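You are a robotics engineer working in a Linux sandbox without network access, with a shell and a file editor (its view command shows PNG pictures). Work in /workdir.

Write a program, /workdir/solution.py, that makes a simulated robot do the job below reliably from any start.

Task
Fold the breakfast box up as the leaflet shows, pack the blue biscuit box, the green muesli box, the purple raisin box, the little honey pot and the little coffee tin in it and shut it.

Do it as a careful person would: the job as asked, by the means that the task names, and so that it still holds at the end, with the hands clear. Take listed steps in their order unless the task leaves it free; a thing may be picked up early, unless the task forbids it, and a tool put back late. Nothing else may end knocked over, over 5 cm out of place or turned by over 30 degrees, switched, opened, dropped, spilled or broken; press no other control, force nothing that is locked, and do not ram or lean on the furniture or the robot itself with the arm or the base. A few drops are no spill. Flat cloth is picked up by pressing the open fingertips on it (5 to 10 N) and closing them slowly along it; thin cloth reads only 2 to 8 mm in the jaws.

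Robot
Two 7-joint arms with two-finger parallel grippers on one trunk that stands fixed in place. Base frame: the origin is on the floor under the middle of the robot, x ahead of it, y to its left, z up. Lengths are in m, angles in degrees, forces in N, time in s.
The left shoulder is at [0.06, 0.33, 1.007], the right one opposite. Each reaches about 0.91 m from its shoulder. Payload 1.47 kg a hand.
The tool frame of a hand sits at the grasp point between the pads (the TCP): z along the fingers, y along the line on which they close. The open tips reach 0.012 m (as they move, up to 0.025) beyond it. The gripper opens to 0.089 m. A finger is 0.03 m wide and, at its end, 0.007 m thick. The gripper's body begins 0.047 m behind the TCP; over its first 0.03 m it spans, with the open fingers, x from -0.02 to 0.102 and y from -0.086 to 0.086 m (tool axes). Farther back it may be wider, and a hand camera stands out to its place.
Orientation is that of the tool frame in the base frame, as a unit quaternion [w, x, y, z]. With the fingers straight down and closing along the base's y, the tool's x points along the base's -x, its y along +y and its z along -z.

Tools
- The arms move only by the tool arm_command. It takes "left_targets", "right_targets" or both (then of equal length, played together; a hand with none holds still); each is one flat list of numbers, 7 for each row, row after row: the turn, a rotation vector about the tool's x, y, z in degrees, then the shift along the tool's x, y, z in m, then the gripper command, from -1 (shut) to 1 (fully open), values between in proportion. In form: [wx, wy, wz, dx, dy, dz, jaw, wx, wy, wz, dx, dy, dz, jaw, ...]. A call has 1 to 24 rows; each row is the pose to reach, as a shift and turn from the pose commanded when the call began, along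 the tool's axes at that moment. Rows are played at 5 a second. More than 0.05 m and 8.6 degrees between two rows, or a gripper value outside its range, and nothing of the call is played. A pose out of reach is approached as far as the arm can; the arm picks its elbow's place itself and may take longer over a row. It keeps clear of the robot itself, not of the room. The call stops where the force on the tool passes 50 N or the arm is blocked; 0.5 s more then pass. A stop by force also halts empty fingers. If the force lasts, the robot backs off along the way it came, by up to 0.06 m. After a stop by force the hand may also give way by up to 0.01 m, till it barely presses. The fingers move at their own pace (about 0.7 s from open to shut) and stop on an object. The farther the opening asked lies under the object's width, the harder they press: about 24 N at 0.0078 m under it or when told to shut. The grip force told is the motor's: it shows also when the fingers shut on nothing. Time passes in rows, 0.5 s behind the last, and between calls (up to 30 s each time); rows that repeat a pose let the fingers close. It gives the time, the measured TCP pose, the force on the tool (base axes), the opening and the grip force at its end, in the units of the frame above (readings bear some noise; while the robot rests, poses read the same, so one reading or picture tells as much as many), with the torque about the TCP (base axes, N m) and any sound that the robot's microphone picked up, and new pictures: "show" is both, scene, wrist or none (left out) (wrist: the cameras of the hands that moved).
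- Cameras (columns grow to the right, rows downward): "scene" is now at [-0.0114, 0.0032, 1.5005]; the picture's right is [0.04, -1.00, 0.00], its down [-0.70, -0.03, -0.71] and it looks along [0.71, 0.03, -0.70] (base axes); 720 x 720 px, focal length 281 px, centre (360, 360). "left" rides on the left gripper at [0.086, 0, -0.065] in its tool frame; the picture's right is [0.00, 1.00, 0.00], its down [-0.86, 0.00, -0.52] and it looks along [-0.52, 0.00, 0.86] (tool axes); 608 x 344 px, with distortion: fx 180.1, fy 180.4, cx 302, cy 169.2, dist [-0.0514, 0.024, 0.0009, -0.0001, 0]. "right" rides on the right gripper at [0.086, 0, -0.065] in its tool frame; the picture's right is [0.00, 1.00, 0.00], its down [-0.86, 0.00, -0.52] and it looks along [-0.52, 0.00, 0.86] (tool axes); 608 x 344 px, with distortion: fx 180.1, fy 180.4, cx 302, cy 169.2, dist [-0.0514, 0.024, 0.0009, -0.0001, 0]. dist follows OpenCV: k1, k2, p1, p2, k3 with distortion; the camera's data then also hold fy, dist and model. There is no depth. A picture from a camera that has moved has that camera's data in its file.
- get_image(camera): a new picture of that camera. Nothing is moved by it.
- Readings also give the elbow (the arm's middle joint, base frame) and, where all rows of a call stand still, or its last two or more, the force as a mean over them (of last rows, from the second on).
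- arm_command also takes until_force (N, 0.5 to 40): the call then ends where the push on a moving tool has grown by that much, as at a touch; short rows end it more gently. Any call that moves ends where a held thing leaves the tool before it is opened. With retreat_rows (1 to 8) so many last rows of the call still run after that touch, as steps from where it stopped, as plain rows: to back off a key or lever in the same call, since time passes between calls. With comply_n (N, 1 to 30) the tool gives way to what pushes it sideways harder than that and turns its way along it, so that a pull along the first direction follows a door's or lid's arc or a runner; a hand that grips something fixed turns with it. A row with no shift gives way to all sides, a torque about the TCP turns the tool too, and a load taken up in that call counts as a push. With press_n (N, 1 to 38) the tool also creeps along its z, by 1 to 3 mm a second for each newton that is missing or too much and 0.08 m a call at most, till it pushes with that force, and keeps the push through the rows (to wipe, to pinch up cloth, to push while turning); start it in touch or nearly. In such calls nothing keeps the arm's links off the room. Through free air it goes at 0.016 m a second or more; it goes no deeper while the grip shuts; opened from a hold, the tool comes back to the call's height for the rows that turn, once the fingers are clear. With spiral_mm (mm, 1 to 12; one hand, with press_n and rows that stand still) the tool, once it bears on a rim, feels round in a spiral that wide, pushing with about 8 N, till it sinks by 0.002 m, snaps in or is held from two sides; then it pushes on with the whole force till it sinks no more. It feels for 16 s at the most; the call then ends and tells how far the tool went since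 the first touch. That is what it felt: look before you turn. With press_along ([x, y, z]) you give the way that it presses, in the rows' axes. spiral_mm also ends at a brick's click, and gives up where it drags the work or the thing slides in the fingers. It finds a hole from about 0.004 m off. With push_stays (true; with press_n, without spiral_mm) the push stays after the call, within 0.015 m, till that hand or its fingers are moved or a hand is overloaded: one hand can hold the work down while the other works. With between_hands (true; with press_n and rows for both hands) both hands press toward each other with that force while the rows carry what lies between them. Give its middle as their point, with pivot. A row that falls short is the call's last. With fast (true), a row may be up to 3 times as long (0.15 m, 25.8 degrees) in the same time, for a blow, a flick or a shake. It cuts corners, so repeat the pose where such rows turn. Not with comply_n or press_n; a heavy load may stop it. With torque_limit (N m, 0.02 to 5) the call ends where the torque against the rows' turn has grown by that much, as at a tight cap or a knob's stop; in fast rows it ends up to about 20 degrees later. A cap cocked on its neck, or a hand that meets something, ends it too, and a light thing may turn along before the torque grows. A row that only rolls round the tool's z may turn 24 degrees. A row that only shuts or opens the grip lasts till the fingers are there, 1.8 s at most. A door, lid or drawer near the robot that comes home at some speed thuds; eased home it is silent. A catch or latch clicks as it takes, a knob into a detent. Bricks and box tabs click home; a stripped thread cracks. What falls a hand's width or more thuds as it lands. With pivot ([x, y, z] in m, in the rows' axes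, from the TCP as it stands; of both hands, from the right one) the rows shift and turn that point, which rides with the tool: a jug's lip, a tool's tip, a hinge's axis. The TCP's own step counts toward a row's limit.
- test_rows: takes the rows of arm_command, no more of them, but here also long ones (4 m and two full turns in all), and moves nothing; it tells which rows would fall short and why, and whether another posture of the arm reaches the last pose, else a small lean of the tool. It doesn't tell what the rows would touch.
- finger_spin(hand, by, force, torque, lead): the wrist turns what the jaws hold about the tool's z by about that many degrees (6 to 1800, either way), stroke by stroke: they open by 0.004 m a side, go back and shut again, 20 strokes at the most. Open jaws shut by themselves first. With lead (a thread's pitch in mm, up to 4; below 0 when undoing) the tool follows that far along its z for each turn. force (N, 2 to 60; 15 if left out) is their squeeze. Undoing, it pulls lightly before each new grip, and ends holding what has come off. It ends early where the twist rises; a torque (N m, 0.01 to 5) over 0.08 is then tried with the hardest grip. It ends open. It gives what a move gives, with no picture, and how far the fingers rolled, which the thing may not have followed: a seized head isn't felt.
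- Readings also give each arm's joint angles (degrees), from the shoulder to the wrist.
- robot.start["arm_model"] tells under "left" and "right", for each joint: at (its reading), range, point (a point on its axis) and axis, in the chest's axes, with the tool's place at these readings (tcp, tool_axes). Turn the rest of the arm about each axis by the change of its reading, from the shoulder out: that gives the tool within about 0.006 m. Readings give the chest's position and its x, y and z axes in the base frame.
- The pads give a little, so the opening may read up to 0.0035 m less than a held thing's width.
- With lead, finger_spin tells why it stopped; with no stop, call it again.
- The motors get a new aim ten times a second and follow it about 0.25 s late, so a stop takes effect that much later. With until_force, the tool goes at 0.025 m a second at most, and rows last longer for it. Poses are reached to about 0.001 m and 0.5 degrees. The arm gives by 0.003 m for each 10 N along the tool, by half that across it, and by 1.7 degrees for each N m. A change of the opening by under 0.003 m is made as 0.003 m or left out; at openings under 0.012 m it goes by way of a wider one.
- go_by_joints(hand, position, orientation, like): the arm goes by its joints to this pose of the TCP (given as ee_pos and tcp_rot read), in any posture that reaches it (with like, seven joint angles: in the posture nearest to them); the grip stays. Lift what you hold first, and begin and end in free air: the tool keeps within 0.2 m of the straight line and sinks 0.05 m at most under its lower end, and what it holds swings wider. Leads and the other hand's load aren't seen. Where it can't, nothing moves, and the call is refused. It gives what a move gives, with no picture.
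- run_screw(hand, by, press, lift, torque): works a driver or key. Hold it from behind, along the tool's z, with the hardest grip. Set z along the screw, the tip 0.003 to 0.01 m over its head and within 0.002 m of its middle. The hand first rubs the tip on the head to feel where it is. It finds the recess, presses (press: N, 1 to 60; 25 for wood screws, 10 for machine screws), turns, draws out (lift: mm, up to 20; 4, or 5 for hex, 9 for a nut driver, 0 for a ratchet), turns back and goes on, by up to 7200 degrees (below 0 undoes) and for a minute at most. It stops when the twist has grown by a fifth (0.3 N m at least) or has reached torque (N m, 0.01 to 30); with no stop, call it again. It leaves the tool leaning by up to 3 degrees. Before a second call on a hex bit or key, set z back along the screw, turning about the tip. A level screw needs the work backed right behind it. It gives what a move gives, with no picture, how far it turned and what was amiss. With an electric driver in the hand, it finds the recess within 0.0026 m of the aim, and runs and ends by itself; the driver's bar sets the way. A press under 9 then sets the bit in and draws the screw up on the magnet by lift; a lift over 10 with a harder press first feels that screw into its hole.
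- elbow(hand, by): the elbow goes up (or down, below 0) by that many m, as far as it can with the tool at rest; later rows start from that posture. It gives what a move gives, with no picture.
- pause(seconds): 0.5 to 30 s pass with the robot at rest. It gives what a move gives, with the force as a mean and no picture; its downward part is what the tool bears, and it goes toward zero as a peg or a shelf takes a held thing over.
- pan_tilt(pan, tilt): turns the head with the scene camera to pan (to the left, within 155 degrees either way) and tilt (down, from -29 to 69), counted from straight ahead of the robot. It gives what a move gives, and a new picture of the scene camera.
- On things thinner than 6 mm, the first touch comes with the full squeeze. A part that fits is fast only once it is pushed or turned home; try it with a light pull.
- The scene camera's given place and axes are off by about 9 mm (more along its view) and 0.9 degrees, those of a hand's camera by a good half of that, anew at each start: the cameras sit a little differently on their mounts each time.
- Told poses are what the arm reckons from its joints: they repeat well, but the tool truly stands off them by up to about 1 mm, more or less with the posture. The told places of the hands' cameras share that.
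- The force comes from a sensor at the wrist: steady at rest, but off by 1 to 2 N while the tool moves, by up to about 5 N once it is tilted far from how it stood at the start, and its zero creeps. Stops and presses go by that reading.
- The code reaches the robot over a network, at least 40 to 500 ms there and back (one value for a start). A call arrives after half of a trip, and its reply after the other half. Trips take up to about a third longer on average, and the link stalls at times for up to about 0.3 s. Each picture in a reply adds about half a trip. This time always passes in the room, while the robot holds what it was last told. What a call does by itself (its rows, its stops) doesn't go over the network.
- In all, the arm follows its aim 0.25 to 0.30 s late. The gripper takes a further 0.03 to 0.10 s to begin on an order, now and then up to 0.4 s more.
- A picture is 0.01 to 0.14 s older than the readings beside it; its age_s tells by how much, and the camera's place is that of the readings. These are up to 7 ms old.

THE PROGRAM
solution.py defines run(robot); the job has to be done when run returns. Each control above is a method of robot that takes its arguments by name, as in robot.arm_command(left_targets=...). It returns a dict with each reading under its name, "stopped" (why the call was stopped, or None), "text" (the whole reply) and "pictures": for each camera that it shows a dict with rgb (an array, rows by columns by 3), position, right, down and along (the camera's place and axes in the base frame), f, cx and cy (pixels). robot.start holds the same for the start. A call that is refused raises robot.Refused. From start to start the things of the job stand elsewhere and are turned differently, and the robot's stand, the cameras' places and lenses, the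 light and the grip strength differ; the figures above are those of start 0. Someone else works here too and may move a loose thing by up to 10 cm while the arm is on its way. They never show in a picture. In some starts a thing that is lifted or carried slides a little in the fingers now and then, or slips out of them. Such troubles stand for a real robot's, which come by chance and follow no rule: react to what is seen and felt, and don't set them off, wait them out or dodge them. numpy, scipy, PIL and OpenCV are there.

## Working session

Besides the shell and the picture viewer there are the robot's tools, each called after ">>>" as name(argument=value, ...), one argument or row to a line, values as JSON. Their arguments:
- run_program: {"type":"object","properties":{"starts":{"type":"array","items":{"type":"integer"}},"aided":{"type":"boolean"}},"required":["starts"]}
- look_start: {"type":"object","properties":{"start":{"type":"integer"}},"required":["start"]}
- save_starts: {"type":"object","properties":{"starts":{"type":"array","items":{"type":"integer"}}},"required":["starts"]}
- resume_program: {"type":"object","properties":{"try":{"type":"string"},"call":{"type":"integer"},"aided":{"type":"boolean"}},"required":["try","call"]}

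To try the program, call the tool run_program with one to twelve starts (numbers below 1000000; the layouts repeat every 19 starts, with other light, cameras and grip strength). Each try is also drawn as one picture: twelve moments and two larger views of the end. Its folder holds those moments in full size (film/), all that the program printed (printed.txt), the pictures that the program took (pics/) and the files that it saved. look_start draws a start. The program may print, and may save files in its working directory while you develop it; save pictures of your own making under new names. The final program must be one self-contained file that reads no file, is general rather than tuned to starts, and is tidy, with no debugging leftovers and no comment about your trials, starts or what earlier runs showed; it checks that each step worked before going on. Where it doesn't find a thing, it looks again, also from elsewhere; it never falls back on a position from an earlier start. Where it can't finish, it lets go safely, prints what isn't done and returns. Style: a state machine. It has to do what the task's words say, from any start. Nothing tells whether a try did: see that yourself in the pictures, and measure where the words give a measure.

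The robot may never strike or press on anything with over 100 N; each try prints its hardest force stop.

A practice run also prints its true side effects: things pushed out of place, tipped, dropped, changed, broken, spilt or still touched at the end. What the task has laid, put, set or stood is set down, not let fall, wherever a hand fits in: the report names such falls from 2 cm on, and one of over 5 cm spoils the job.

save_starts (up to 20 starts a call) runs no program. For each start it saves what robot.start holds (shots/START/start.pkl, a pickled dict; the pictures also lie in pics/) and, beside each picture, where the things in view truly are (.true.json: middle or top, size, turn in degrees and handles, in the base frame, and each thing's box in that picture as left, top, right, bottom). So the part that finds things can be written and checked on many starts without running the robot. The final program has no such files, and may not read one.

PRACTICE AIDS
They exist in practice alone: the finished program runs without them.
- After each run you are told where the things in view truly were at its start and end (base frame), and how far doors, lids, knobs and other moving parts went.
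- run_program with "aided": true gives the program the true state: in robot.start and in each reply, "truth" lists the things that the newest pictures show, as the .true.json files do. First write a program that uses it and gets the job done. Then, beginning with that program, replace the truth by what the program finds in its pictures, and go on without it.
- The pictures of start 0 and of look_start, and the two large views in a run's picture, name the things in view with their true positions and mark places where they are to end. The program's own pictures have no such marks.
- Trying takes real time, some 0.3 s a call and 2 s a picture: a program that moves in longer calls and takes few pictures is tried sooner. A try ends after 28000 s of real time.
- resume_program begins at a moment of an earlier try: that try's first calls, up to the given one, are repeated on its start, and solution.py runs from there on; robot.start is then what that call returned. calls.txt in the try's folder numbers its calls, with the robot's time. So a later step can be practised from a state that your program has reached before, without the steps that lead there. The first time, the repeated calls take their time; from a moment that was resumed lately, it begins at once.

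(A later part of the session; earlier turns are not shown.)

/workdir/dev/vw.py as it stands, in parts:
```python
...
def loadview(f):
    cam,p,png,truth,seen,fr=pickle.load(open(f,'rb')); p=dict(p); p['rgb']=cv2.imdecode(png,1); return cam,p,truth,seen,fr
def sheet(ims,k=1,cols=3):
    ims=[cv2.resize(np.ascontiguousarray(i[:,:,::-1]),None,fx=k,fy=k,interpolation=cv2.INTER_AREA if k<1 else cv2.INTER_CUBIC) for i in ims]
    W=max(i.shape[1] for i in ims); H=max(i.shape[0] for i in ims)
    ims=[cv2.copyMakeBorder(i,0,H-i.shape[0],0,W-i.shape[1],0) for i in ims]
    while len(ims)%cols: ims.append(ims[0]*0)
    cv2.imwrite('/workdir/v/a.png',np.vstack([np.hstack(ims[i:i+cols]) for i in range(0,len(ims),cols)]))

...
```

>>> run_program(
  starts=[19,32,37,26],
  aided=true,
)

```text
start 19: the program ran to its end; ended at 1113 s after 360 calls; force stops 0; side effects: none; picture: runs/035_start19/film.png
truly, at the start (base frame, m): breakfast box middle [0.688, -0.184, 0.741], turned 69.0 degrees; blue biscuit box middle [0.635, 0.131, 0.75], turned -9.0 degrees; breakfast box inside top [0.686, -0.183, 0.743], turned 69.0 degrees; green muesli box middle [0.705, -0.433, 0.75], turned 91.0 degrees; purple raisin box middle [0.58, 0.374, 0.749], turned -167.0 degrees; little honey pot middle [0.623, -0.404, 0.75], turned 122.0 degrees; little coffee tin middle [0.615, 0.241, 0.75], turned -127.0 degrees; breakfast box left lid wing middle [0.477, -0.227, 0.741], turned to 0.0 degrees (shut 90.0, open 0.0); breakfast box lid flap middle [0.445, -0.091, 0.741], turned to 0.0 degrees (shut 90.0, open 0.0); breakfast box left back ear middle [0.557, -0.269, 0.741], turned to 0.0 degrees (shut 90.0, open 0.0); breakfast box lid middle [0.521, -0.12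, 0.741], turned to -0.0 degrees (shut 90.0, open 0.0); breakfast box back wall middle [0.602, -0.151, 0.741], turned to -0.0 degrees (shut 90.0, open 0.0); breakfast box left side middle [0.642, -0.302, 0.741], turned to 0.0 degrees (shut 90.0, open 0.0); breakfast box right lid wing middle [0.56, -0.011, 0.741], turned to 0.0 degrees (shut 90.0, open 0.0); breakfast box right back ear middle [0.648, -0.033, 0.741], turned to 0.0 degrees (shut 90.0, open 0.0)
truly, at the end (base frame, m): breakfast box middle [0.54, -0.043, 0.742], turned 1.0 degrees; blue biscuit box middle [0.691, 0.389, 0.75], turned -9.0 degrees; breakfast box inside top [0.54, -0.042, 0.743], turned 1.0 degrees; green muesli box middle [0.705, -0.433, 0.75], turned 91.0 degrees; purple raisin box middle [0.58, 0.374, 0.749], turned -167.0 degrees; little honey pot middle [0.623, -0.404, 0.75], turned 122.0 degrees; little coffee tin middle [0.51, 0.45, 0.75], turned -127.0 degrees; breakfast box lid flap middle [0.537, 0.211, 0.756], turned to 44.7 degrees (shut 90.0, open 0.0); breakfast box left lid wing middle [0.422, 0.136, 0.742], turned to 0.2 degrees (shut 90.0, open 0.0); breakfast box wall top middle [0.541, -0.107, 0.791], turned to 91.2 degrees (shut 90.0, open 0.0); breakfast box lid middle [0.538, 0.135, 0.741], turned to 0.0 degrees (shut 90.0, open 0.0); breakfast box front wall middle [0.541, -0.11, 0.767], turned to 89.4 degrees (shut 90.0, open 0.0); breakfast box inner wall middle [0.541, -0.103, 0.767], turned to 88.0 degrees (shut 90.0, open 0.0); breakfast box left side middle [0.438, -0.045, 0.767], turned to 89.3 degrees (shut 90.0, open 0.0)
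truly, parts that move: breakfast box left lid wing turns from 90 (shut) to 0 (open) degrees: 0 at the start, 0 to 0.2 on the way, 0.2 at the end; breakfast box lid flap turns from 90 (shut) to 0 (open) degrees: 0 at the start, 0 to 88.3 on the way, 44.7 at the end; breakfast box left back ear turns from 90 (shut) to 0 (open) degrees: 0 at the start, -1.2 to 150.8 on the way, 87.9 at the end; breakfast box lid turns from 90 (shut) to 0 (open) degrees: -0 at the start, -0 to 0.2 on the way, 0 at the end; breakfast box back wall turns from 90 (shut) to 0 (open) degrees: -0 at the start, -0.5 to 0.2 on the way, -0 at the end; breakfast box left side turns from 90 (shut) to 0 (open) degrees: 0 at the start, 0 to 134.9 on the way, 89.3 at the end; breakfast box right lid wing turns from 90 (shut) to 0 (open) degrees: 0 at the start, 0 to 0.3 on the way, 0.1 at the end; breakfast box right back ear turns from 90 (shut) to 0 (open) degrees: 0 at the start, -2.1 to 152 on the way, 88.6 at the end

start 32: the program ran to its end; ended at 1535 s after 497 calls; force stops 0; side effects: none; picture: runs/035_start32/film.png
truly, at the start (base frame, m): breakfast box middle [0.633, -0.192, 0.741], turned 2.0 degrees; blue biscuit box middle [0.546, 0.18, 0.75], turned -77.0 degrees; breakfast box inside top [0.633, -0.191, 0.743], turned 2.0 degrees; green muesli box middle [0.762, -0.481, 0.75], turned 56.0 degrees; purple raisin box middle [0.676, 0.22, 0.749], turned 17.0 degrees; little honey pot middle [0.552, -0.433, 0.75], turned -21.0 degrees; little coffee tin middle [0.565, 0.356, 0.75], turned 105.0 degrees; breakfast box left front ear middle [0.509, -0.288, 0.741], turned to -0.0 degrees (shut 90.0, open 0.0); breakfast box inner wall middle [0.637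, -0.34, 0.741], turned to -0.0 degrees (shut 90.0, open 0.0); breakfast box wall top middle [0.636, -0.313, 0.741], turned to -0.0 degrees (shut 90.0, open 0.0); breakfast box front wall middle [0.636, -0.284, 0.741], turned to -0.0 degrees (shut 90.0, open 0.0); breakfast box left side middle [0.506, -0.196, 0.741], turned to 0.0 degrees (shut 90.0, open 0.0); breakfast box left lid wing middle [0.513, -0.014, 0.741], turned to 0.0 degrees (shut 90.0, open 0.0); breakfast box lid flap middle [0.626, 0.068, 0.741], turned to 0.0 degrees (shut 90.0, open 0.0); breakfast box left back ear middle [0.504, -0.105, 0.741], turned to 0.0 degrees (shut 90.0, open 0.0); breakfast box right front ear middle [0.762, -0.281, 0.741], turned to -0.0 degrees (shut 90.0, open 0.0)
truly, at the end (base frame, m): breakfast box middle [0.557, -0.099, 0.741], turned -75.0 degrees; blue biscuit box middle [0.691, 0.39, 0.75], turned -77.0 degrees; breakfast box inside top [0.559, -0.099, 0.743], turned -75.0 degrees; green muesli box middle [0.593, -0.138, 0.753], turned -76.0 degrees; purple raisin box middle [0.631, 0.48, 0.749], turned 16.0 degrees; little honey pot middle [0.548, -0.166, 0.753], turned -127.0 degrees; little coffee tin middle [0.565, 0.356, 0.75], turned 105.0 degrees; breakfast box wall top middle [0.496, -0.116, 0.792], turned to 87.4 degrees (shut 90.0, open 0.0); breakfast box front wall middle [0.493, -0.117, 0.767], turned to 89.4 degrees (shut 90.0, open 0.0); breakfast box right side middle [0.584, -0.198, 0.767], turned to 89.2 degrees (shut 90.0, open 0.0); breakfast box inner wall middle [0.5, -0.115, 0.767], turned to 91.8 degrees (shut 90.0, open 0.0)
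truly, parts that move: breakfast box left front ear turns from 90 (shut) to 0 (open) degrees: -0 at the start, -2.4 to 145.1 on the way, 89.6 at the end; breakfast box inner wall turns from 90 (shut) to 0 (open) degrees: -0 at the start, -0 to 108.4 on the way, 91.8 at the end; breakfast box wall top turns from 90 (shut) to 0 (open) degrees: -0 at the start, -0 to 98.2 on the way, 87.4 at the end; breakfast box front wall turns from 90 (shut) to 0 (open) degrees: -0 at the start, -0.1 to 90.8 on the way, 89.4 at the end; breakfast box left side turns from 90 (shut) to 0 (open) degrees: 0 at the start, 0 to 135.6 on the way, 89.2 at the end; breakfast box left lid wing turns from 90 (shut) to 0 (open) degrees: 0 at the start, 0 to 150.6 on the way, 89.3 at the end; breakfast box lid flap turns from 90 (shut) to 0 (open) degrees: 0 at the start, 0 to 87.4 on the way, 44.2 at the end; breakfast box left back ear turns from 90 (shut) to 0 (open) degrees: 0 at the start, -2.3 to 152.6 on the way, 89.1 at the end

start 37: the program ran to its end; ended at 1358 s after 471 calls; force stops 0; side effects: none; picture: runs/035_start37/film.png
truly, at the start (base frame, m): breakfast box middle [0.6, -0.204, 0.741], turned 153.0 degrees; blue biscuit box middle [0.629, 0.071, 0.75], turned 133.0 degrees; breakfast box inside top [0.599, -0.206, 0.743], turned 153.0 degrees; green muesli box middle [0.719, -0.528, 0.75], turned 98.0 degrees; purple raisin box middle [0.718, 0.039, 0.749], turned 41.0 degrees; little honey pot middle [0.411, -0.489, 0.75], turned -41.0 degrees; little coffee tin middle [0.423, 0.042, 0.75], turned 68.0 degrees; breakfast box right lid wing middle [0.415, -0.313, 0.741], turned to 0.0 degrees (shut 90.0, open 0.0); breakfast box right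 back ear middle [0.446, -0.228, 0.741], turned to 0.0 degrees (shut 90.0, open 0.0); breakfast box right side middle [0.487, -0.147, 0.741], turned to 0.0 degrees (shut 90.0, open 0.0); breakfast box lid middle [0.519, -0.363, 0.741], turned to -0.0 degrees (shut 90.0, open 0.0); breakfast box back wall middle [0.559, -0.286, 0.741], turned to -0.0 degrees (shut 90.0, open 0.0); breakfast box lid flap middle [0.482, -0.436, 0.741], turned to 0.0 degrees (shut 90.0, open 0.0); breakfast box right front ear middle [0.529, -0.064, 0.741], turned to -0.0 degrees (shut 90.0, open 0.0); breakfast box left lid wing middle [0.621, -0.418, 0.741], turned to 0.0 degrees (shut 90.0, open 0.0)
truly, at the end (base frame, m): breakfast box middle [0.491, -0.1, 0.741], turned -60.0 degrees; blue biscuit box middle [0.57, 0.361, 0.75], turned 133.0 degrees; breakfast box inside top [0.493, -0.099, 0.743], turned -60.0 degrees; green muesli box middle [0.534, -0.128, 0.753], turned 119.0 degrees; little honey pot middle [0.498, -0.167, 0.753], turned -132.0 degrees; little coffee tin middle [0.423, 0.36, 0.75], turned 68.0 degrees; breakfast box wall top middle [0.436, -0.132, 0.792], turned to 88.4 degrees (shut 90.0, open 0.0); breakfast box front wall middle [0.433, -0.133, 0.767], turned to 89.4 degrees (shut 90.0, open 0.0); breakfast box inner wall middle [0.439, -0.13, 0.767], turned to 90.8 degrees (shut 90.0, open 0.0); breakfast box right side middle [0.542, -0.189, 0.767], turned to 89.3 degrees (shut 90.0, open 0.0)
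truly, parts that move: breakfast box right lid wing turns from 90 (shut) to 0 (open) degrees: 0 at the start, 0 to 149.4 on the way, 88.5 at the end; breakfast box right back ear turns from 90 (shut) to 0 (open) degrees: 0 at the start, -0.6 to 152.5 on the way, 88.5 at the end; breakfast box right side turns from 90 (shut) to 0 (open) degrees: 0 at the start, 0 to 134.3 on the way, 89.3 at the end; breakfast box lid turns from 90 (shut) to 0 (open) degrees: -0 at the start, -0 to 8.2 on the way, 0.3 at the end; breakfast box back wall turns from 90 (shut) to 0 (open) degrees: -0 at the start, -0.1 to 90.5 on the way, 42.8 at the end; breakfast box lid flap turns from 90 (shut) to 0 (open) degrees: 0 at the start, 0 to 89.4 on the way, 45.1 at the end; breakfast box right front ear turns from 90 (shut) to 0 (open) degrees: -0 at the start, -0.6 to 142.5 on the way, 89.6 at the end; breakfast box left lid wing turns from 90 (shut) to 0 (open) degrees: 0 at the start, 0 to 150.4 on the way, 89.2 at the end

start 26: the program ran to its end; ended at 963 s after 331 calls; force stops 0; side effects: none; picture: runs/035_start26/film.png
truly, at the start (base frame, m): breakfast box middle [0.59, 0.08, 0.741], turned -86.0 degrees; blue biscuit box middle [0.678, 0.437, 0.75], turned 5.0 degrees; breakfast box inside top [0.592, 0.08, 0.743], turned -86.0 degrees; green muesli box middle [0.602, -0.195, 0.75], turned 162.0 degrees; purple raisin box middle [0.699, 0.347, 0.749], turned -15.0 degrees; little honey pot middle [0.511, -0.354, 0.75], turned 139.0 degrees; little coffee tin middle [0.463, 0.362, 0.75], turned 91.0 degrees; breakfast box left front ear middle [0.488, 0.199, 0.741], turned to -0.0 degrees (shut 90.0, open 0.0); breakfast box left side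 middle [0.581, 0.206, 0.741], turned to 0.0 degrees (shut 90.0, open 0.0); breakfast box right front ear middle [0.507, -0.053, 0.741], turned to -0.0 degrees (shut 90.0, open 0.0); breakfast box right side middle [0.6, -0.046, 0.741], turned to 0.0 degrees (shut 90.0, open 0.0); breakfast box left back ear middle [0.672, 0.213, 0.741], turned to 0.0 degrees (shut 90.0, open 0.0); breakfast box front wall middle [0.499, 0.073, 0.741], turned to -0.0 degrees (shut 90.0, open 0.0); breakfast box wall top middle [0.47, 0.071, 0.741], turned to -0.0 degrees (shut 90.0, open 0.0); breakfast box inner wall middle [0.443, 0.069, 0.741], turned to -0.0 degrees (shut 90.0, open 0.0); breakfast box right back ear middle [0.691, -0.039, 0.741], turned to 0.0 degrees (shut 90.0, open 0.0)
truly, at the end (base frame, m): breakfast box middle [0.511, 0.001, 0.741], turned 0.0 degrees; blue biscuit box middle [0.678, 0.437, 0.75], turned 5.0 degrees; breakfast box inside top [0.511, 0.003, 0.743], turned 0.0 degrees; green muesli box middle [0.558, 0.025, 0.753], turned 179.0 degrees; purple raisin box middle [0.699, 0.347, 0.749], turned -15.0 degrees; little honey pot middle [0.573, -0.023, 0.753], turned 108.0 degrees; little coffee tin middle [0.463, 0.362, 0.75], turned 91.0 degrees; breakfast box lid flap middle [0.511, 0.196, 0.879], turned to 44.7 degrees (shut 90.0, open 0.0); breakfast box left lid wing middle [0.413, 0.14, 0.832], turned to 89.0 degrees (shut 90.0, open 0.0); breakfast box lid middle [0.511, 0.15, 0.817], turned to 0.1 degrees (shut 90.0, open 0.0); breakfast box left back ear middle [0.437, 0.065, 0.767], turned to 88.7 degrees (shut 90.0, open 0.0); breakfast box right lid wing middle [0.609, 0.14, 0.832], turned to 87.1 degrees (shut 90.0, open 0.0)
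truly, parts that move: breakfast box left front ear turns from 90 (shut) to 0 (open) degrees: -0 at the start, -2.6 to 143.5 on the way, 89.6 at the end; breakfast box left side turns from 90 (shut) to 0 (open) degrees: 0 at the start, 0 to 135.7 on the way, 89.1 at the end; breakfast box right front ear turns from 90 (shut) to 0 (open) degrees: -0 at the start, -2.4 to 142 on the way, 89.6 at the end; breakfast box right side turns from 90 (shut) to 0 (open) degrees: 0 at the start, 0 to 135.6 on the way, 89.1 at the end; breakfast box left back ear turns from 90 (shut) to 0 (open) degrees: 0 at the start, -2.6 to 151.9 on the way, 88.7 at the end; breakfast box front wall turns from 90 (shut) to 0 (open) degrees: -0 at the start, -0.1 to 90.6 on the way, 89.4 at the end; breakfast box wall top turns from 90 (shut) to 0 (open) degrees: -0 at the start, -0 to 97.4 on the way, 86.3 at the end; breakfast box inner wall turns from 90 (shut) to 0 (open) degrees: -0 at the start, -0 to 109.2 on the way, 92.8 at the end
```

```bash
cd /workdir; cat > lg.sh <<'E'
#!/bin/sh
# compact summary of a run's log
grep -vE "^ *[0-9]+ " runs/$1/log.txt | awk '/^==/{printf "%s%s@%s ",(n++?"\n":""),$2,$4; next}{sub(/^ +/,""); printf "%s | ",$0} END{print ""}' | sed -E 's/box \[ ?([-0-9.]+) +([-0-9.]+) *\]/\1,\2/g; s/err \[ ?([-0-9.]+) +([-0-9.]+) *\]/e(\1,\2)/g'
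E
chmod +x lg.sh; for s in 19 32; do echo "#### $s"; ./lg.sh 035_start$s; done
```

```text
#### 19
table 0.7411 | sides@28 0.689,-0.184 68.7 e(0.7,0.1) -0.3 | 
sides@44 0.69,-0.181 68.6 e(0.4,-0.2) -0.4 lS=0/3 | 
sides@63 0.692,-0.18 68.4 e(0.6,-0.6) -0.6 lS=80/80 | 
sides@78 0.692,-0.18 68.4 e(0.7,-0.5) -0.6 | 
sides@90 0.56,-0.099 -29.7 e(0.1,0.5) -0.7 | 
sides@106 0.558,-0.1 -29.8 e(0.4,0.5) 0.2 rS=80/80 | 
ears@112 
ears@117 0.559,-0.099 0.1 e(0.5,1.7) 0.1 | 
ears@138 0.56,-0.1 0.0 e(0.6,0.8) 0.0 rfE=83/84 lfE=87/85 | 
ears@151 0.559,-0.101 0.0 e(0.3,0.4) 0.0 | 
ears@162 0.54,-0.04 -0.0 e(1.,0.4) -0.0 | 
ears@183 0.54,-0.039 -0.0 e(1.1,0.7) -0.0 rbE=87/89 lbE=84/88 | 
front_wall@188 
front_wall@217 0.541,-0.04 -0.4 e(0.7,0.2) -0.4 FW=89/89 WT=87/92 IW=90/88 rS=90/89 rfE=98/90 lS=91/90 lfE=98/90 lbE=84/88 | 
lid_edges@223 
lid_edges@233 0.541,-0.042 -0.3 e(1.2,-0.3) -0.3 FL=0/0 lbE=84/88 | 
lid_edges@248 0.541,-0.043 -0.1 e(0.2,0.1) -0.1 FL=49/45 | 
lid_edges@268 0.541,-0.043 -0.1 e(0.9,-0.4) -0.1 FL=49/45 rW=0/0 | 
lid_edges@289 0.541,-0.043 0.2 e(1.1,-0.3) 0.2 FL=49/45 rW=0/0 | 
lid_edges@310 0.541,-0.043 0.2 e(0.7,-0.5) 0.2 FL=49/45 rW=0/0 | 
lid_edges@331 0.541,-0.043 0.3 e(1.,-0.4) 0.3 FL=49/45 rW=0/0 | 
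lid_edges@353 0.541,-0.043 0.6 e(1.,-0.5) -0.4 FL=49/45 rW=0/0 | lid_edges: the right wing will not go | not done | end t=1112 real=2298 cpu=63 | 
#### 32
table 0.7402 | sides@26 0.633,-0.192 1.3 e(-0.2,-0.2) -0.7 | 
sides@37 0.59,-0.172 0.7 e(-0.4,0.2) -0.3 | 
sides@50 0.59,-0.172 0.7 e(-0.1,0.2) -0.3 | 
sides@65 0.55,-0.149 0.1 e(-0.8,-0.) 0.1 | 
sides@81 0.548,-0.15 0.5 e(-0.5,0.2) -0.5 rS=0/0 | 
sides@99 0.546,-0.151 0.4 e(-0.2,0.3) -0.6 rS=80/79 | 
sides@109 0.587,-0.127 0.1 e(-0.4,0.6) 0.1 | 
sides@119 0.607,-0.116 -0.1 e(-0.2,0.5) -0.1 | 
sides@138 0.611,-0.116 -0.1 e(-0.2,0.) -0.1 lS=13/14 | 
sides@160 0.612,-0.115 -0.1 e(-0.3,0.2) -0.1 lS=82/80 | 
ears@168 
ears@175 0.557,-0.101 -0.2 e(0.,0.6) -0.2 | 
ears@196 0.558,-0.101 -0.1 e(0.6,0.5) -0.1 rfE=81/84 lfE=84/85 | 
ears@206 0.536,-0.037 0.1 e(-0.6,2.) 0.1 | 
ears@227 0.536,-0.037 -0.0 e(-1.,2.8) -0.0 rbE=85/88 lbE=84/89 | 
front_wall@232 
front_wall@261 0.536,-0.038 0.1 e(0.1,1.2) 0.1 FW=90/89 WT=87/90 IW=90/89 rS=90/89 rfE=82/90 lS=89/90 lfE=98/90 lbE=84/89 | 
lid_edges@266 
lid_edges@276 0.537,-0.039 0.3 e(-0.3,1.1) 0.3 FL=39/45 lbE=84/89 | 
lid_edges@289 0.536,-0.039 0.3 e(-0.5,0.8) 0.3 FL=39/45 lbE=84/89 | 
lid_edges@309 0.537,-0.039 0.9 e(-0.5,0.6) -0.1 FL=39/45 rW=85/87 lbE=84/89 | 
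lid_edges@321 0.617,-0.161 -0.2 e(-0.3,-1.6) -0.2 FL=39/45 lbE=84/89 | 
lid_edges@339 0.617,-0.161 -0.6 e(-0.3,-2.3) -0.6 FL=39/44 lbE=84/89 lW=89/90 | 
back_wall@345 
back_wall@358 0.617,-0.162 -0.7 e(-0.4,-2.2) 0.3 BW=44/44 FL=39/44 lbE=84/89 | 
packing@363 
packing@372 0.616,-0.162 -0.8 e(-0.5,-1.9) 0.2 FL=39/44 lbE=84/89 | 
packing@386 0.617,-0.162 -0.8 e(-0.4,-2.) 0.2 FL=39/44 lbE=84/89 | 
packing@399 0.617,-0.162 -0.7 e(-0.2,-2.1) 0.3 FL=39/44 lbE=84/89 | 
packing@408 packing: the box does not look as it should | 
packing@421 packing: the box does not look as it should | 
packing@433 packing: the box does not look as it should | 
packing@445 packing: the box does not look as it should | 
packing@457 packing: the box does not look as it should | 
packing@472 packing: the box does not look as it should | 
packing@484 packing: the box does not look as it should | not done | end t=1534 real=2800 cpu=104 | 
```

```bash
cd /workdir; for s in 37 26; do echo "#### $s"; ./lg.sh 035_start$s; done; grep -h ELBOW runs/035_*/log.txt | cut -c1-110 | head -20;  grep -c ELBOW runs/035_*/log.txt
```

```text
#### 37
table 0.7406 | survey: the pictures of the blank do not agree | table 0.7407 | sides@52 0.601,-0.205 152.4 e(-0.2,-0.7) -0.6 | 
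sides@68 0.603,-0.206 152.4 e(-0.4,-0.5) -0.6 rS=79/79 | 
sides@87 0.601,-0.206 152.0 e(-0.2,-0.6) -1.0 lS=80/80 | 
ears@95 
ears@104 0.601,-0.206 152.0 e(-0.2,-0.8) -1.0 | 
ears@118 0.601,-0.206 152.0 e(-0.2,-1.) -1.0 | 
ears@130 0.49,-0.1 -0.5 e(-1.2,-0.5) -0.5 | 
ears@153 0.49,-0.101 -0.5 e(-0.8,-0.6) -0.5 rfE=83/83 lfE=85/84 | 
ears@176 0.491,-0.101 -0.5 e(-0.1,-0.7) -0.5 rbE=85/89 lbE=85/89 | 
front_wall@183 front_wall: the right hand has not got hold | 
front_wall@210 0.492,-0.103 -0.9 e(-1.,-0.8) -0.9 FW=0/0 WT=0/-0 IW=0/0 rS=75/75 rfE=82/83 lS=81/80 lfE=86/84 | front_wall: the right hand has not got hold | 
front_wall@242 0.492,-0.103 -1.3 e(-0.7,-1.4) -0.3 FW=0/0 WT=0/0 IW=0/0 rS=75/75 rfE=82/83 lS=82/80 lfE=86/84 | 
front_wall@275 0.491,-0.105 -1.9 e(-1.3,-1.2) -0.9 FW=90/89 WT=87/91 IW=74/88 rS=90/89 rfE=81/90 lS=91/90 lfE=94/90 | 
lid_edges@282 
lid_edges@293 0.492,-0.107 -1.7 e(-0.2,-0.8) -0.7 FL=42/46 | 
lid_edges@314 0.492,-0.107 -1.4 e(-0.1,-1.9) -0.4 rW=87/89 | 
lid_edges@336 0.492,-0.107 -1.9 e(-0.9,-1.2) -0.9 lW=88/89 | 
back_wall@346 
back_wall@360 0.493,-0.109 -2.7 e(-0.7,-1.7) -0.7 BW=42/44 | 
packing@365 
packing@378 0.493,-0.109 -2.9 e(-0.8,-1.9) -0.9 | 
packing@397 0.494,-0.109 -2.9 e(-0.4,-1.6) -0.9 | 
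packing@411 0.494,-0.109 -3.0 e(-0.3,-1.7) -1.0 | 
packing@423 0.49,-0.102 -61.0 e(-0.8,-1.6) -1.0 | packing: not all things are to be seen | 
packing@435 0.491,-0.102 -61.0 e(-0.5,-1.6) -1.0 | packing: not all things are to be seen | 
packing@447 0.49,-0.102 -61.0 e(-0.6,-1.8) -1.0 | packing: not all things are to be seen | 
packing@459 0.49,-0.102 -61.0 e(-0.5,-1.7) -1.0 | packing: not all things are to be seen | not done | end t=1358 real=2660 cpu=78 | 
#### 26
table 0.7405 | sides@25 0.59,0.08 -86.0 e(-0.4,-0.) -0.0 | 
sides@43 0.59,0.081 -85.9 e(-0.9,-0.5) 0.1 rS=81/80 | 
sides@62 0.591,0.079 -85.9 e(0.1,-0.7) 0.1 lS=79/80 | 
ears@70 
ears@78 0.591,0.08 -85.9 e(-0.2,-0.4) 0.1 | 
ears@92 0.591,0.08 -86.0 e(-0.5,-0.3) 0.0 | 
ears@104 0.492,-0.162 0.0 e(-0.6,-2.1) 0.0 | 
ears@127 0.492,-0.162 0.0 e(0.4,-1.6) 0.0 rfE=82/83 lfE=85/84 | 
ears@148 0.493,-0.161 0.0 e(-0.3,-1.1) 0.0 rbE=87/90 lbE=86/89 | 
front_wall@153 
front_wall@184 0.493,-0.162 -0.4 e(0.1,-1.4) -0.4 FW=90/89 WT=87/90 IW=90/89 rS=90/89 rfE=83/90 lS=91/89 lfE=98/90 | 
lid_edges@190 
lid_edges@201 0.495,-0.163 -0.1 e(0.6,-1.2) -0.1 FL=42/45 | 
lid_edges@222 0.495,-0.162 0.3 e(-0.2,-0.4) -0.7 rW=86/87 | 
lid_edges@234 0.571,-0.13 -0.3 e(-1.5,-0.5) -0.3 | 
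lid_edges@254 0.57,-0.13 -0.6 e(-0.6,-1.) -0.6 lW=88/89 | 
back_wall@261 
back_wall@274 0.572,-0.133 -1.4 e(-1.,-1.5) -0.4 BW=43/43 | 
packing@280 
packing@285 0.511,-0.101 -0.7 e(-0.9,-1.4) -0.7 | 
packing@300 0.512,-0.101 -0.7 e(0.,-1.4) -0.7 | 
packing@314 0.512,-0.101 -0.6 e(0.2,-1.3) -0.6 | 
 19 go_home>travel l(430,573,219) F(0,0,0) w89 ELBOW 51  ## left hand out of reach, approached as far as the a
 27 view_of_box>travel r(-37,15,210) F(0,0,0) w89 ELBOW 51  ## right hand out of reach, approached as far as t
 48 view_of_box>travel r(-45,40,210) F(0,0,0) w89 ELBOW 32  ## right hand out of reach, approached as far as t
 67 view_of_box>travel r(-46,40,210) F(0,0,0) w89 ELBOW 48  ## right hand out of reach, approached as far as t
111 go_home>travel r(-64,-407,219) F(0,0,0) w89 ELBOW 36  ## right hand out of reach, approached as far as the
121 go_home>travel r(-259,-321,219) F(0,0,0) w89 ELBOW 28  ## right hand out of reach, approached as far as th
220 view_of_box>travel l(-45,40,209) F(0,-1,1) w88 ELBOW 27  ## left hand out of reach, approached as far as t
259 work>travel l(164,198,70) F(0,0,1) w30 ELBOW 25  ## left hand out of reach, approached as far as the arm c
274 go_home>travel r(-240,-377,218) F(0,0,0) w89 ELBOW 62  ## right hand out of reach, approached as far as th
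295 go_home>travel r(-242,-376,218) F(0,0,0) w89 ELBOW 45  ## right hand out of reach, approached as far as th
316 go_home>travel r(-242,-376,218) F(0,0,0) w89 ELBOW 42  ## right hand out of reach, approached as far as th
337 go_home>travel r(-243,-376,218) F(0,0,0) w89 ELBOW 45  ## right hand out of reach, approached as far as th
344 work>travel l(163,198,70) F(-1,-1,1) w30 ELBOW 27  ## left hand out of reach, approached as far as the arm
359 go_home>travel r(-245,-375,218) F(0,0,0) w89 ELBOW 42  ## right hand out of reach, approached as far as th
 16 go_home>travel l(-354,-270,220) F(0,0,0) w89 ELBOW 28  ## left hand out of reach, approached as far as the
 18 view_of_box>travel r(-5,-37,211) F(0,0,0) w89 ELBOW 32  ## right hand out of reach, approached as far as t
 24 view_of_box>travel r(91,-19,210) F(0,0,0) w89 ELBOW 37  ## right hand out of reach, approached as far as t
 67 view_of_box>travel l(-44,40,211) F(1,0,-1) w89 ELBOW 60  ## left hand out of reach, approached as far as t
107 go_home>travel l(-191,579,219) F(0,0,0) w89 ELBOW 31  ## left hand out of reach, approached as far as the 
109 view_of_box>travel r(-45,39,210) F(0,0,0) w89 ELBOW 28  ## right hand out of reach, approached as far as t
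runs/035_start19/log.txt:14
runs/035_start26/log.txt:11
runs/035_start32/log.txt:10
runs/035_start37/log.txt:29
```

```bash
cd /workdir; f(){ awk -v a=$2 -v b=$3 '$1+0>=a && $1+0<=b' runs/$1/log.txt | grep -v "go_home" | grep -v pic: | cut -c1-170; echo; }; f 035_start19 5 10; f 035_start19 33 44;  f 035_start19 52 60; f 035_start19 226 233; f 035_start19 238 246; f 035_start19 255 266; f 034_start9 200 205;  f 034_start9 219 226
```

```text
  6 feel_table>travel r(-1,0,49) F(0,0,0) w0 box(4,-6,1;-0,0)
  7 feel_table>feel r(0,0,4) F(0,0,1) w0  ## stopped in row 14 (right hand): touch
  8 survey>feel_table r(0,0,50) F(0,0,0) w0

 33 work>travel l(29,-1,76) F(0,-1,0) w0
 34 work>feel l(30,0,11) F(0,0,1) w0
 35 sides>work l(31,2,3) F(1,1,8) w0
 36 work>travel r(-177,-1,70) F(0,0,0) w89
 37 work>feel r(-178,-1,6) F(0,0,0) w89
 38 sides>work r(-166,2,2) F(-4,1,0) w89 box(4,-1,-0;0,0) lS=3
 39 sides>work r(-117,0,38) F(0,0,0) w89
 40 sides>work r(-88,0,27) F(0,0,0) w89
 41 work>pause l(33,1,3) F(2,0,8) w0 r(-88,0,27) F(0,0,0) w89
 42 sides>work r(-152,1,80) F(0,0,0) w89
 43 sides>work l(30,-1,12) F(0,0,0) w0 box(3,-0,1;0,0)
 44 sides>work l(30,0,76) F(0,0,0) w0

 52 work>travel l(31,0,76) F(0,0,0) w0
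 53 work>feel l(30,-1,11) F(0,0,0) w0
 54 sides>work l(31,2,3) F(-1,-1,7) w0
 55 work>travel r(-177,-1,70) F(0,0,0) w89
 56 work>feel r(-177,-1,6) F(0,0,0) w89
 57 sides>work r(-166,2,1) F(-4,0,0) w89 box(4,-0,-0;0,0) lS=10
 58 sides>work r(-118,0,38) F(-3,-1,1) w89 lS=86
 59 sides>work r(-88,1,28) F(-3,1,4) w89 lS=134
 60 work>pause l(33,1,3) F(3,0,8) w0 r(-88,0,28) F(-2,1,3) w89

226 lid_edges>work r(-1,169,3) F(0,0,13) w0
227 work>travel l(-1,305,70) F(0,0,1) w88
228 work>feel l(-1,306,5) F(0,0,1) w88
229 lid_edges>work l(1,297,2) F(0,5,0) w88 box(0,-2,1;0,0) FL=3
230 lid_edges>work l(1,254,29) F(0,0,1) w88 FL=0
231 lid_edges>work l(0,290,80) F(0,0,1) w88
232 lid_edges>work r(0,170,10) F(0,0,0) w0
233 lid_edges>work r(0,171,75) F(0,0,0) w0

239 work>travel r(-1,171,76) F(0,0,0) w0
240 work>feel r(0,170,11) F(0,0,0) w0
241 lid_edges>work r(-2,169,3) F(0,0,13) w0
242 work>travel l(-2,306,70) F(0,0,1) w88
243 work>feel l(-2,306,5) F(0,0,1) w88
244 lid_edges>work l(1,297,2) F(3,5,-1) w89 box(-0,-2,1;0,0) FL=10
245 lid_edges>work l(1,256,29) F(0,3,2) w89 FL=88
246 lid_edges>work l(0,290,79) F(0,-1,1) w88 FL=45

255 work>travel r(-10,170,78) F(0,0,0) w0
256 work>feel r(-10,171,13) F(1,0,0) w0
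257 lid_edges>work r(-12,169,5) F(-1,0,13) w0
258 work>travel l(164,199,70) F(0,-1,1) w30
259 work>travel l(164,198,70) F(0,0,1) w30 ELBOW 25  ## left hand out of reach, approached as far as the arm can: row 1
260 work>feel l(164,199,6) F(0,-1,1) w30
261 lid_edges>work l(150,192,3) F(0,-1,2) w30
262 lid_edges>work l(151,193,3) F(0,0,1) w30
263 lid_edges>work l(112,196,31) F(0,0,1) w30
264 lid_edges>work l(85,196,17) F(0,0,1) w30
265 work>pause l(85,195,17) F(0,0,1) w30 r(-12,169,5) F(-1,0,14) w0
266 lid_edges>work l(147,195,80) F(0,-1,1) w30

200 work>travel l(-2,306,70) F(0,0,0) w88 j3=146,j7=105  ## left hand out of reach, approached as far as the arm can: row 1
201 work>feel l(-2,306,6) F(0,0,0) w88 j3=152,j7=98
202 lid_edges>work l(1,298,2) F(2,6,-2) w88 j3=150,j7=89 box(0,-0,2;-0,0) FL=9
203 lid_edges>work l(0,256,29) F(0,4,2) w89 j3=148,j7=98 FL=89
204 lid_edges>work l(0,289,80) F(0,0,0) w88 j3=139,j7=100 FL=46
205 lid_edges>work r(-9,170,9) F(1,0,0) w0 j3=14,j7=-166

219 work>travel l(163,198,70) F(0,0,0) w30 j3=148,j7=20
220 work>travel l(163,198,70) F(0,0,0) w30 j3=153,j7=23  ## left hand out of reach, approached as far as the arm can: row 1
221 work>feel l(163,198,6) F(0,0,0) w30 j3=149,j7=18
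222 lid_edges>work l(155,194,5) F(8,0,-1) w30 j3=150,j7=3 rW=11
223 lid_edges>work l(155,193,5) F(7,-1,-2) w30 j3=152,j7=-1 rW=13
224 lid_edges>work l(113,195,31) F(3,0,2) w30 j3=146,j7=8 rW=90
225 lid_edges>work l(86,195,18) F(2,2,3) w30 j3=147,j7=8 rW=149
226 work>pause l(85,195,17) F(2,0,2) w30 j3=147,j7=8 r(-11,169,3) F(-2,-1,19) w0 j3=6,j7=-175 rW=152
```

```bash
cd /workdir; cat > sl.sh <<'E'
#!/bin/sh
r=$1; shift
while [ $# -gt 0 ]; do awk -v a=$1 -v b=$2 '$1+0>=a && $1+0<=b' runs/$r/log.txt | grep -v "go_home" | grep -v pic: | grep -v ELBOW | sed -E 's/ [a-z_]+>/ /' | cut -c1-170; echo; shift; shift; done
E
chmod +x sl.sh; ./sl.sh 035_start32 28 36 70 78 88 94 125 133 145 155; ./sl.sh 035_start37 183 196 215 226 248 257; ./sl.sh 034_start9 146 155
```

```text
 32 travel r(49,-33,72) F(0,-1,-1) w89 box(50,-33,1;1,0)
 33 feel r(49,-34,7) F(0,0,-1) w89
 34 bring_box r(21,-15,2) F(3,-2,8) w90 box(26,-22,1;-0,0)
 35 bring_box r(1,-1,2) F(3,-2,7) w90 box(9,-14,1;-0,0)
 36 bring_box r(-1,0,7) F(0,-1,-1) w89 box(7,-12,2;-0,0)

 70 travel l(-32,-1,76) F(0,0,0) w0
 71 feel l(-31,0,12) F(1,0,0) w0
 72 work l(-33,1,3) F(0,1,10) w0
 73 travel r(176,2,70) F(0,0,-1) w89
 74 feel r(177,1,7) F(0,-1,0) w89
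 75 work r(164,-2,4) F(0,-1,0) w89 box(-3,-2,1;1,0)
 76 work r(117,0,38) F(0,-1,0) w89
 77 work r(88,0,28) F(0,-1,-1) w89
 78 pause l(-35,0,3) F(-2,1,11) w0 r(88,0,28) F(0,-1,-1) w89

 88 travel l(-31,0,76) F(0,0,0) w0
 89 feel l(-31,0,11) F(0,0,0) w0
 90 work l(-32,1,3) F(0,2,11) w0
 91 travel r(176,2,70) F(0,0,0) w89
 92 feel r(177,1,6) F(0,0,0) w89
 93 work r(166,-3,4) F(5,-1,-1) w89 box(-2,-1,1;0,0) rS=8
 94 work r(118,0,40) F(3,0,1) w89 rS=86

125 travel l(29,0,80) F(1,0,0) w0
126 travel l(30,0,79) F(1,0,0) w0
127 feel l(30,0,14) F(0,0,0) w0
128 work l(29,1,8) F(-1,0,12) w0
129 travel r(-177,-1,85) F(0,-1,-1) w89
130 travel r(-177,-1,69) F(0,0,-1) w89
131 feel r(-177,-1,6) F(0,0,0) w89 j7=-160
132 work r(-167,2,1) F(-5,1,-1) w89 box(3,0,1;0,0)
133 work r(-116,0,38) F(0,0,-1) w89 box(5,0,1;0,0) lS=14

147 travel l(27,-2,81) F(0,0,0) w0
148 travel l(30,1,78) F(0,0,0) w0
149 feel l(30,1,12) F(0,0,0) w0
150 work l(29,1,8) F(0,-1,12) w0
151 travel r(-178,-1,85) F(0,-1,-1) w89
152 travel r(-177,-1,70) F(0,0,-1) w89
153 feel r(-177,-1,6) F(0,0,0) w89 j7=-160
154 work r(-165,2,2) F(-4,1,0) w89 box(2,1,1;0,0) lS=19
155 work r(-118,0,38) F(-2,0,0) w89 lS=88

184 travel l(-105,28,75) F(-1,-1,0) w40
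185 feel l(-105,28,9) F(-1,0,0) w40
186 work l(-101,28,7) F(-1,1,2) w3 lS=90
187 work l(-101,28,7) F(-4,4,21) w3
188 travel r(2,-197,71) F(1,0,0) w45
189 feel r(2,-196,7) F(1,0,0) w45
190 work r(-2,-182,4) F(0,0,0) w45
191 work r(0,-100,93) F(1,0,0) w45
192 work r(0,-42,54) F(1,0,0) w45
193 work r(0,-41,49) F(0,0,0) w45
194 pause l(-100,27,6) F(-1,1,17) w3 r(0,-41,49) F(0,0,0) w45
195 work r(0,-132,121) F(1,0,0) w45
196 travel r(20,-150,121) F(0,0,0) w40

216 travel l(-108,28,76) F(-1,0,0) w40
217 travel l(-106,28,75) F(-1,0,0) w40
218 feel l(-106,28,8) F(-1,0,0) w40
219 work l(-102,27,7) F(-1,0,2) w3 lS=90
220 work l(-102,27,7) F(-3,2,20) w3
221 travel r(4,-196,70) F(1,0,0) w45
222 feel r(3,-196,7) F(0,0,0) w45
223 work r(-1,-183,4) F(0,0,0) w45 box(1,3,0;1,0)
224 work r(0,-99,93) F(0,0,0) w45
225 work r(0,-42,53) F(1,0,0) w45 box(1,1,0;1,0)
226 work r(1,-42,49) F(1,0,0) w45

248 feel l(-106,28,10) F(-1,0,0) w40
249 work l(-102,27,8) F(-2,0,3) w3 box(-0,-2,0;0,0) lS=90
250 work l(-102,27,8) F(-4,3,20) w3
251 travel r(1,-195,71) F(0,0,0) w45
252 feel r(2,-196,7) F(0,0,0) w45
253 work r(-2,-187,4) F(1,-9,0) w45 box(1,2,0;1,0) FW=4 IW=2 WT=2
254 work r(-1,-99,93) F(0,-2,0) w45 box(1,0,0;0,0) FW=73 IW=8 lfE=89 WT=9
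255 work r(0,-41,56) F(0,-2,4) w45 FW=91 IW=13 lfE=95 rfE=106 rS=86 WT=74
256 work r(1,-41,53) F(-2,-1,9) w46 IW=10 rS=88 WT=80
257 pause l(-101,28,8) F(-3,3,20) w3 r(1,-41,53) F(-2,-1,9) w46

146 work l(-101,27,7) F(1,0,3) w3 j3=148,j7=124 lS=90
147 work l(-101,27,7) F(-4,3,23) w3 j3=148,j7=123
148 travel r(3,-196,70) F(0,0,0) w45
149 feel r(3,-195,6) F(0,0,0) w45
150 work r(-2,-186,2) F(1,-6,0) w45 box(1,4,1;1,0) FW=3
151 work r(0,-99,92) F(0,-2,1) w45 FW=71 IW=8 lfE=88 WT=9
152 work r(1,-41,56) F(-1,-3,5) w46 FW=91 IW=13 lfE=95 rfE=107 rS=86 WT=74
153 work r(1,-40,54) F(-2,-3,11) w46 IW=8 rS=88 WT=81
154 pause l(-100,28,7) F(-1,2,19) w3 j3=148,j7=123 r(1,-40,53) F(-2,-3,10) w46
155 work r(1,-131,120) F(0,0,0) w45 FW=51 IW=2 lfE=87 rfE=84 WT=46
```

```bash
cd /workdir/dev; ls ../runs/035_start26/view_3[23]* ../runs/035_start37/view_4[23]* ../runs/035_start32/view_4[01]*; python3 - <<'E'
import sys; sys.dont_write_bytecode=True
from vw import *
ims=[]
for f in (sorted(glob.glob('../runs/035_start26/view_*scene*'))[-1],sorted(glob.glob('../runs/035_start37/view_42*scene*'))[0],sorted(glob.glob('../runs/035_start32/view_41*scene*'))[0]):
    cam,p,T,seen,fr=loadview(f); ims.append(p['rgb'][150:494,56:664])
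for f in sorted(glob.glob('../runs/035_start32/view_41*right*')+glob.glob('../runs/035_start32/view_41*left*'))[:1]+sorted(glob.glob('../runs/035_start37/view_42*right*')+glob.glob('../runs/035_start37/view_42*left*'))[:1]:
    cam,p,T,seen,fr=loadview(f); ims.append(p['rgb'])
sheet(ims,1,3)
E
```

```text
../runs/035_start26/view_321_scene.pkl
../runs/035_start26/view_329_left.pkl
../runs/035_start26/view_331_scene.pkl
../runs/035_start32/view_401_right.pkl
../runs/035_start32/view_403_scene.pkl
../runs/035_start32/view_411_right.pkl
../runs/035_start32/view_413_scene.pkl
../runs/035_start32/view_415_right.pkl
../runs/035_start32/view_417_scene.pkl
../runs/035_start32/view_419_right.pkl
../runs/035_start37/view_425_left.pkl
../runs/035_start37/view_429_scene.pkl
../runs/035_start37/view_430_scene.pkl
../runs/035_start37/view_431_scene.pkl
../runs/035_start37/view_432_scene.pkl
../runs/035_start37/view_433_scene.pkl
../runs/035_start37/view_434_scene.pkl
../runs/035_start37/view_435_scene.pkl
../runs/035_start37/view_438_left.pkl
```

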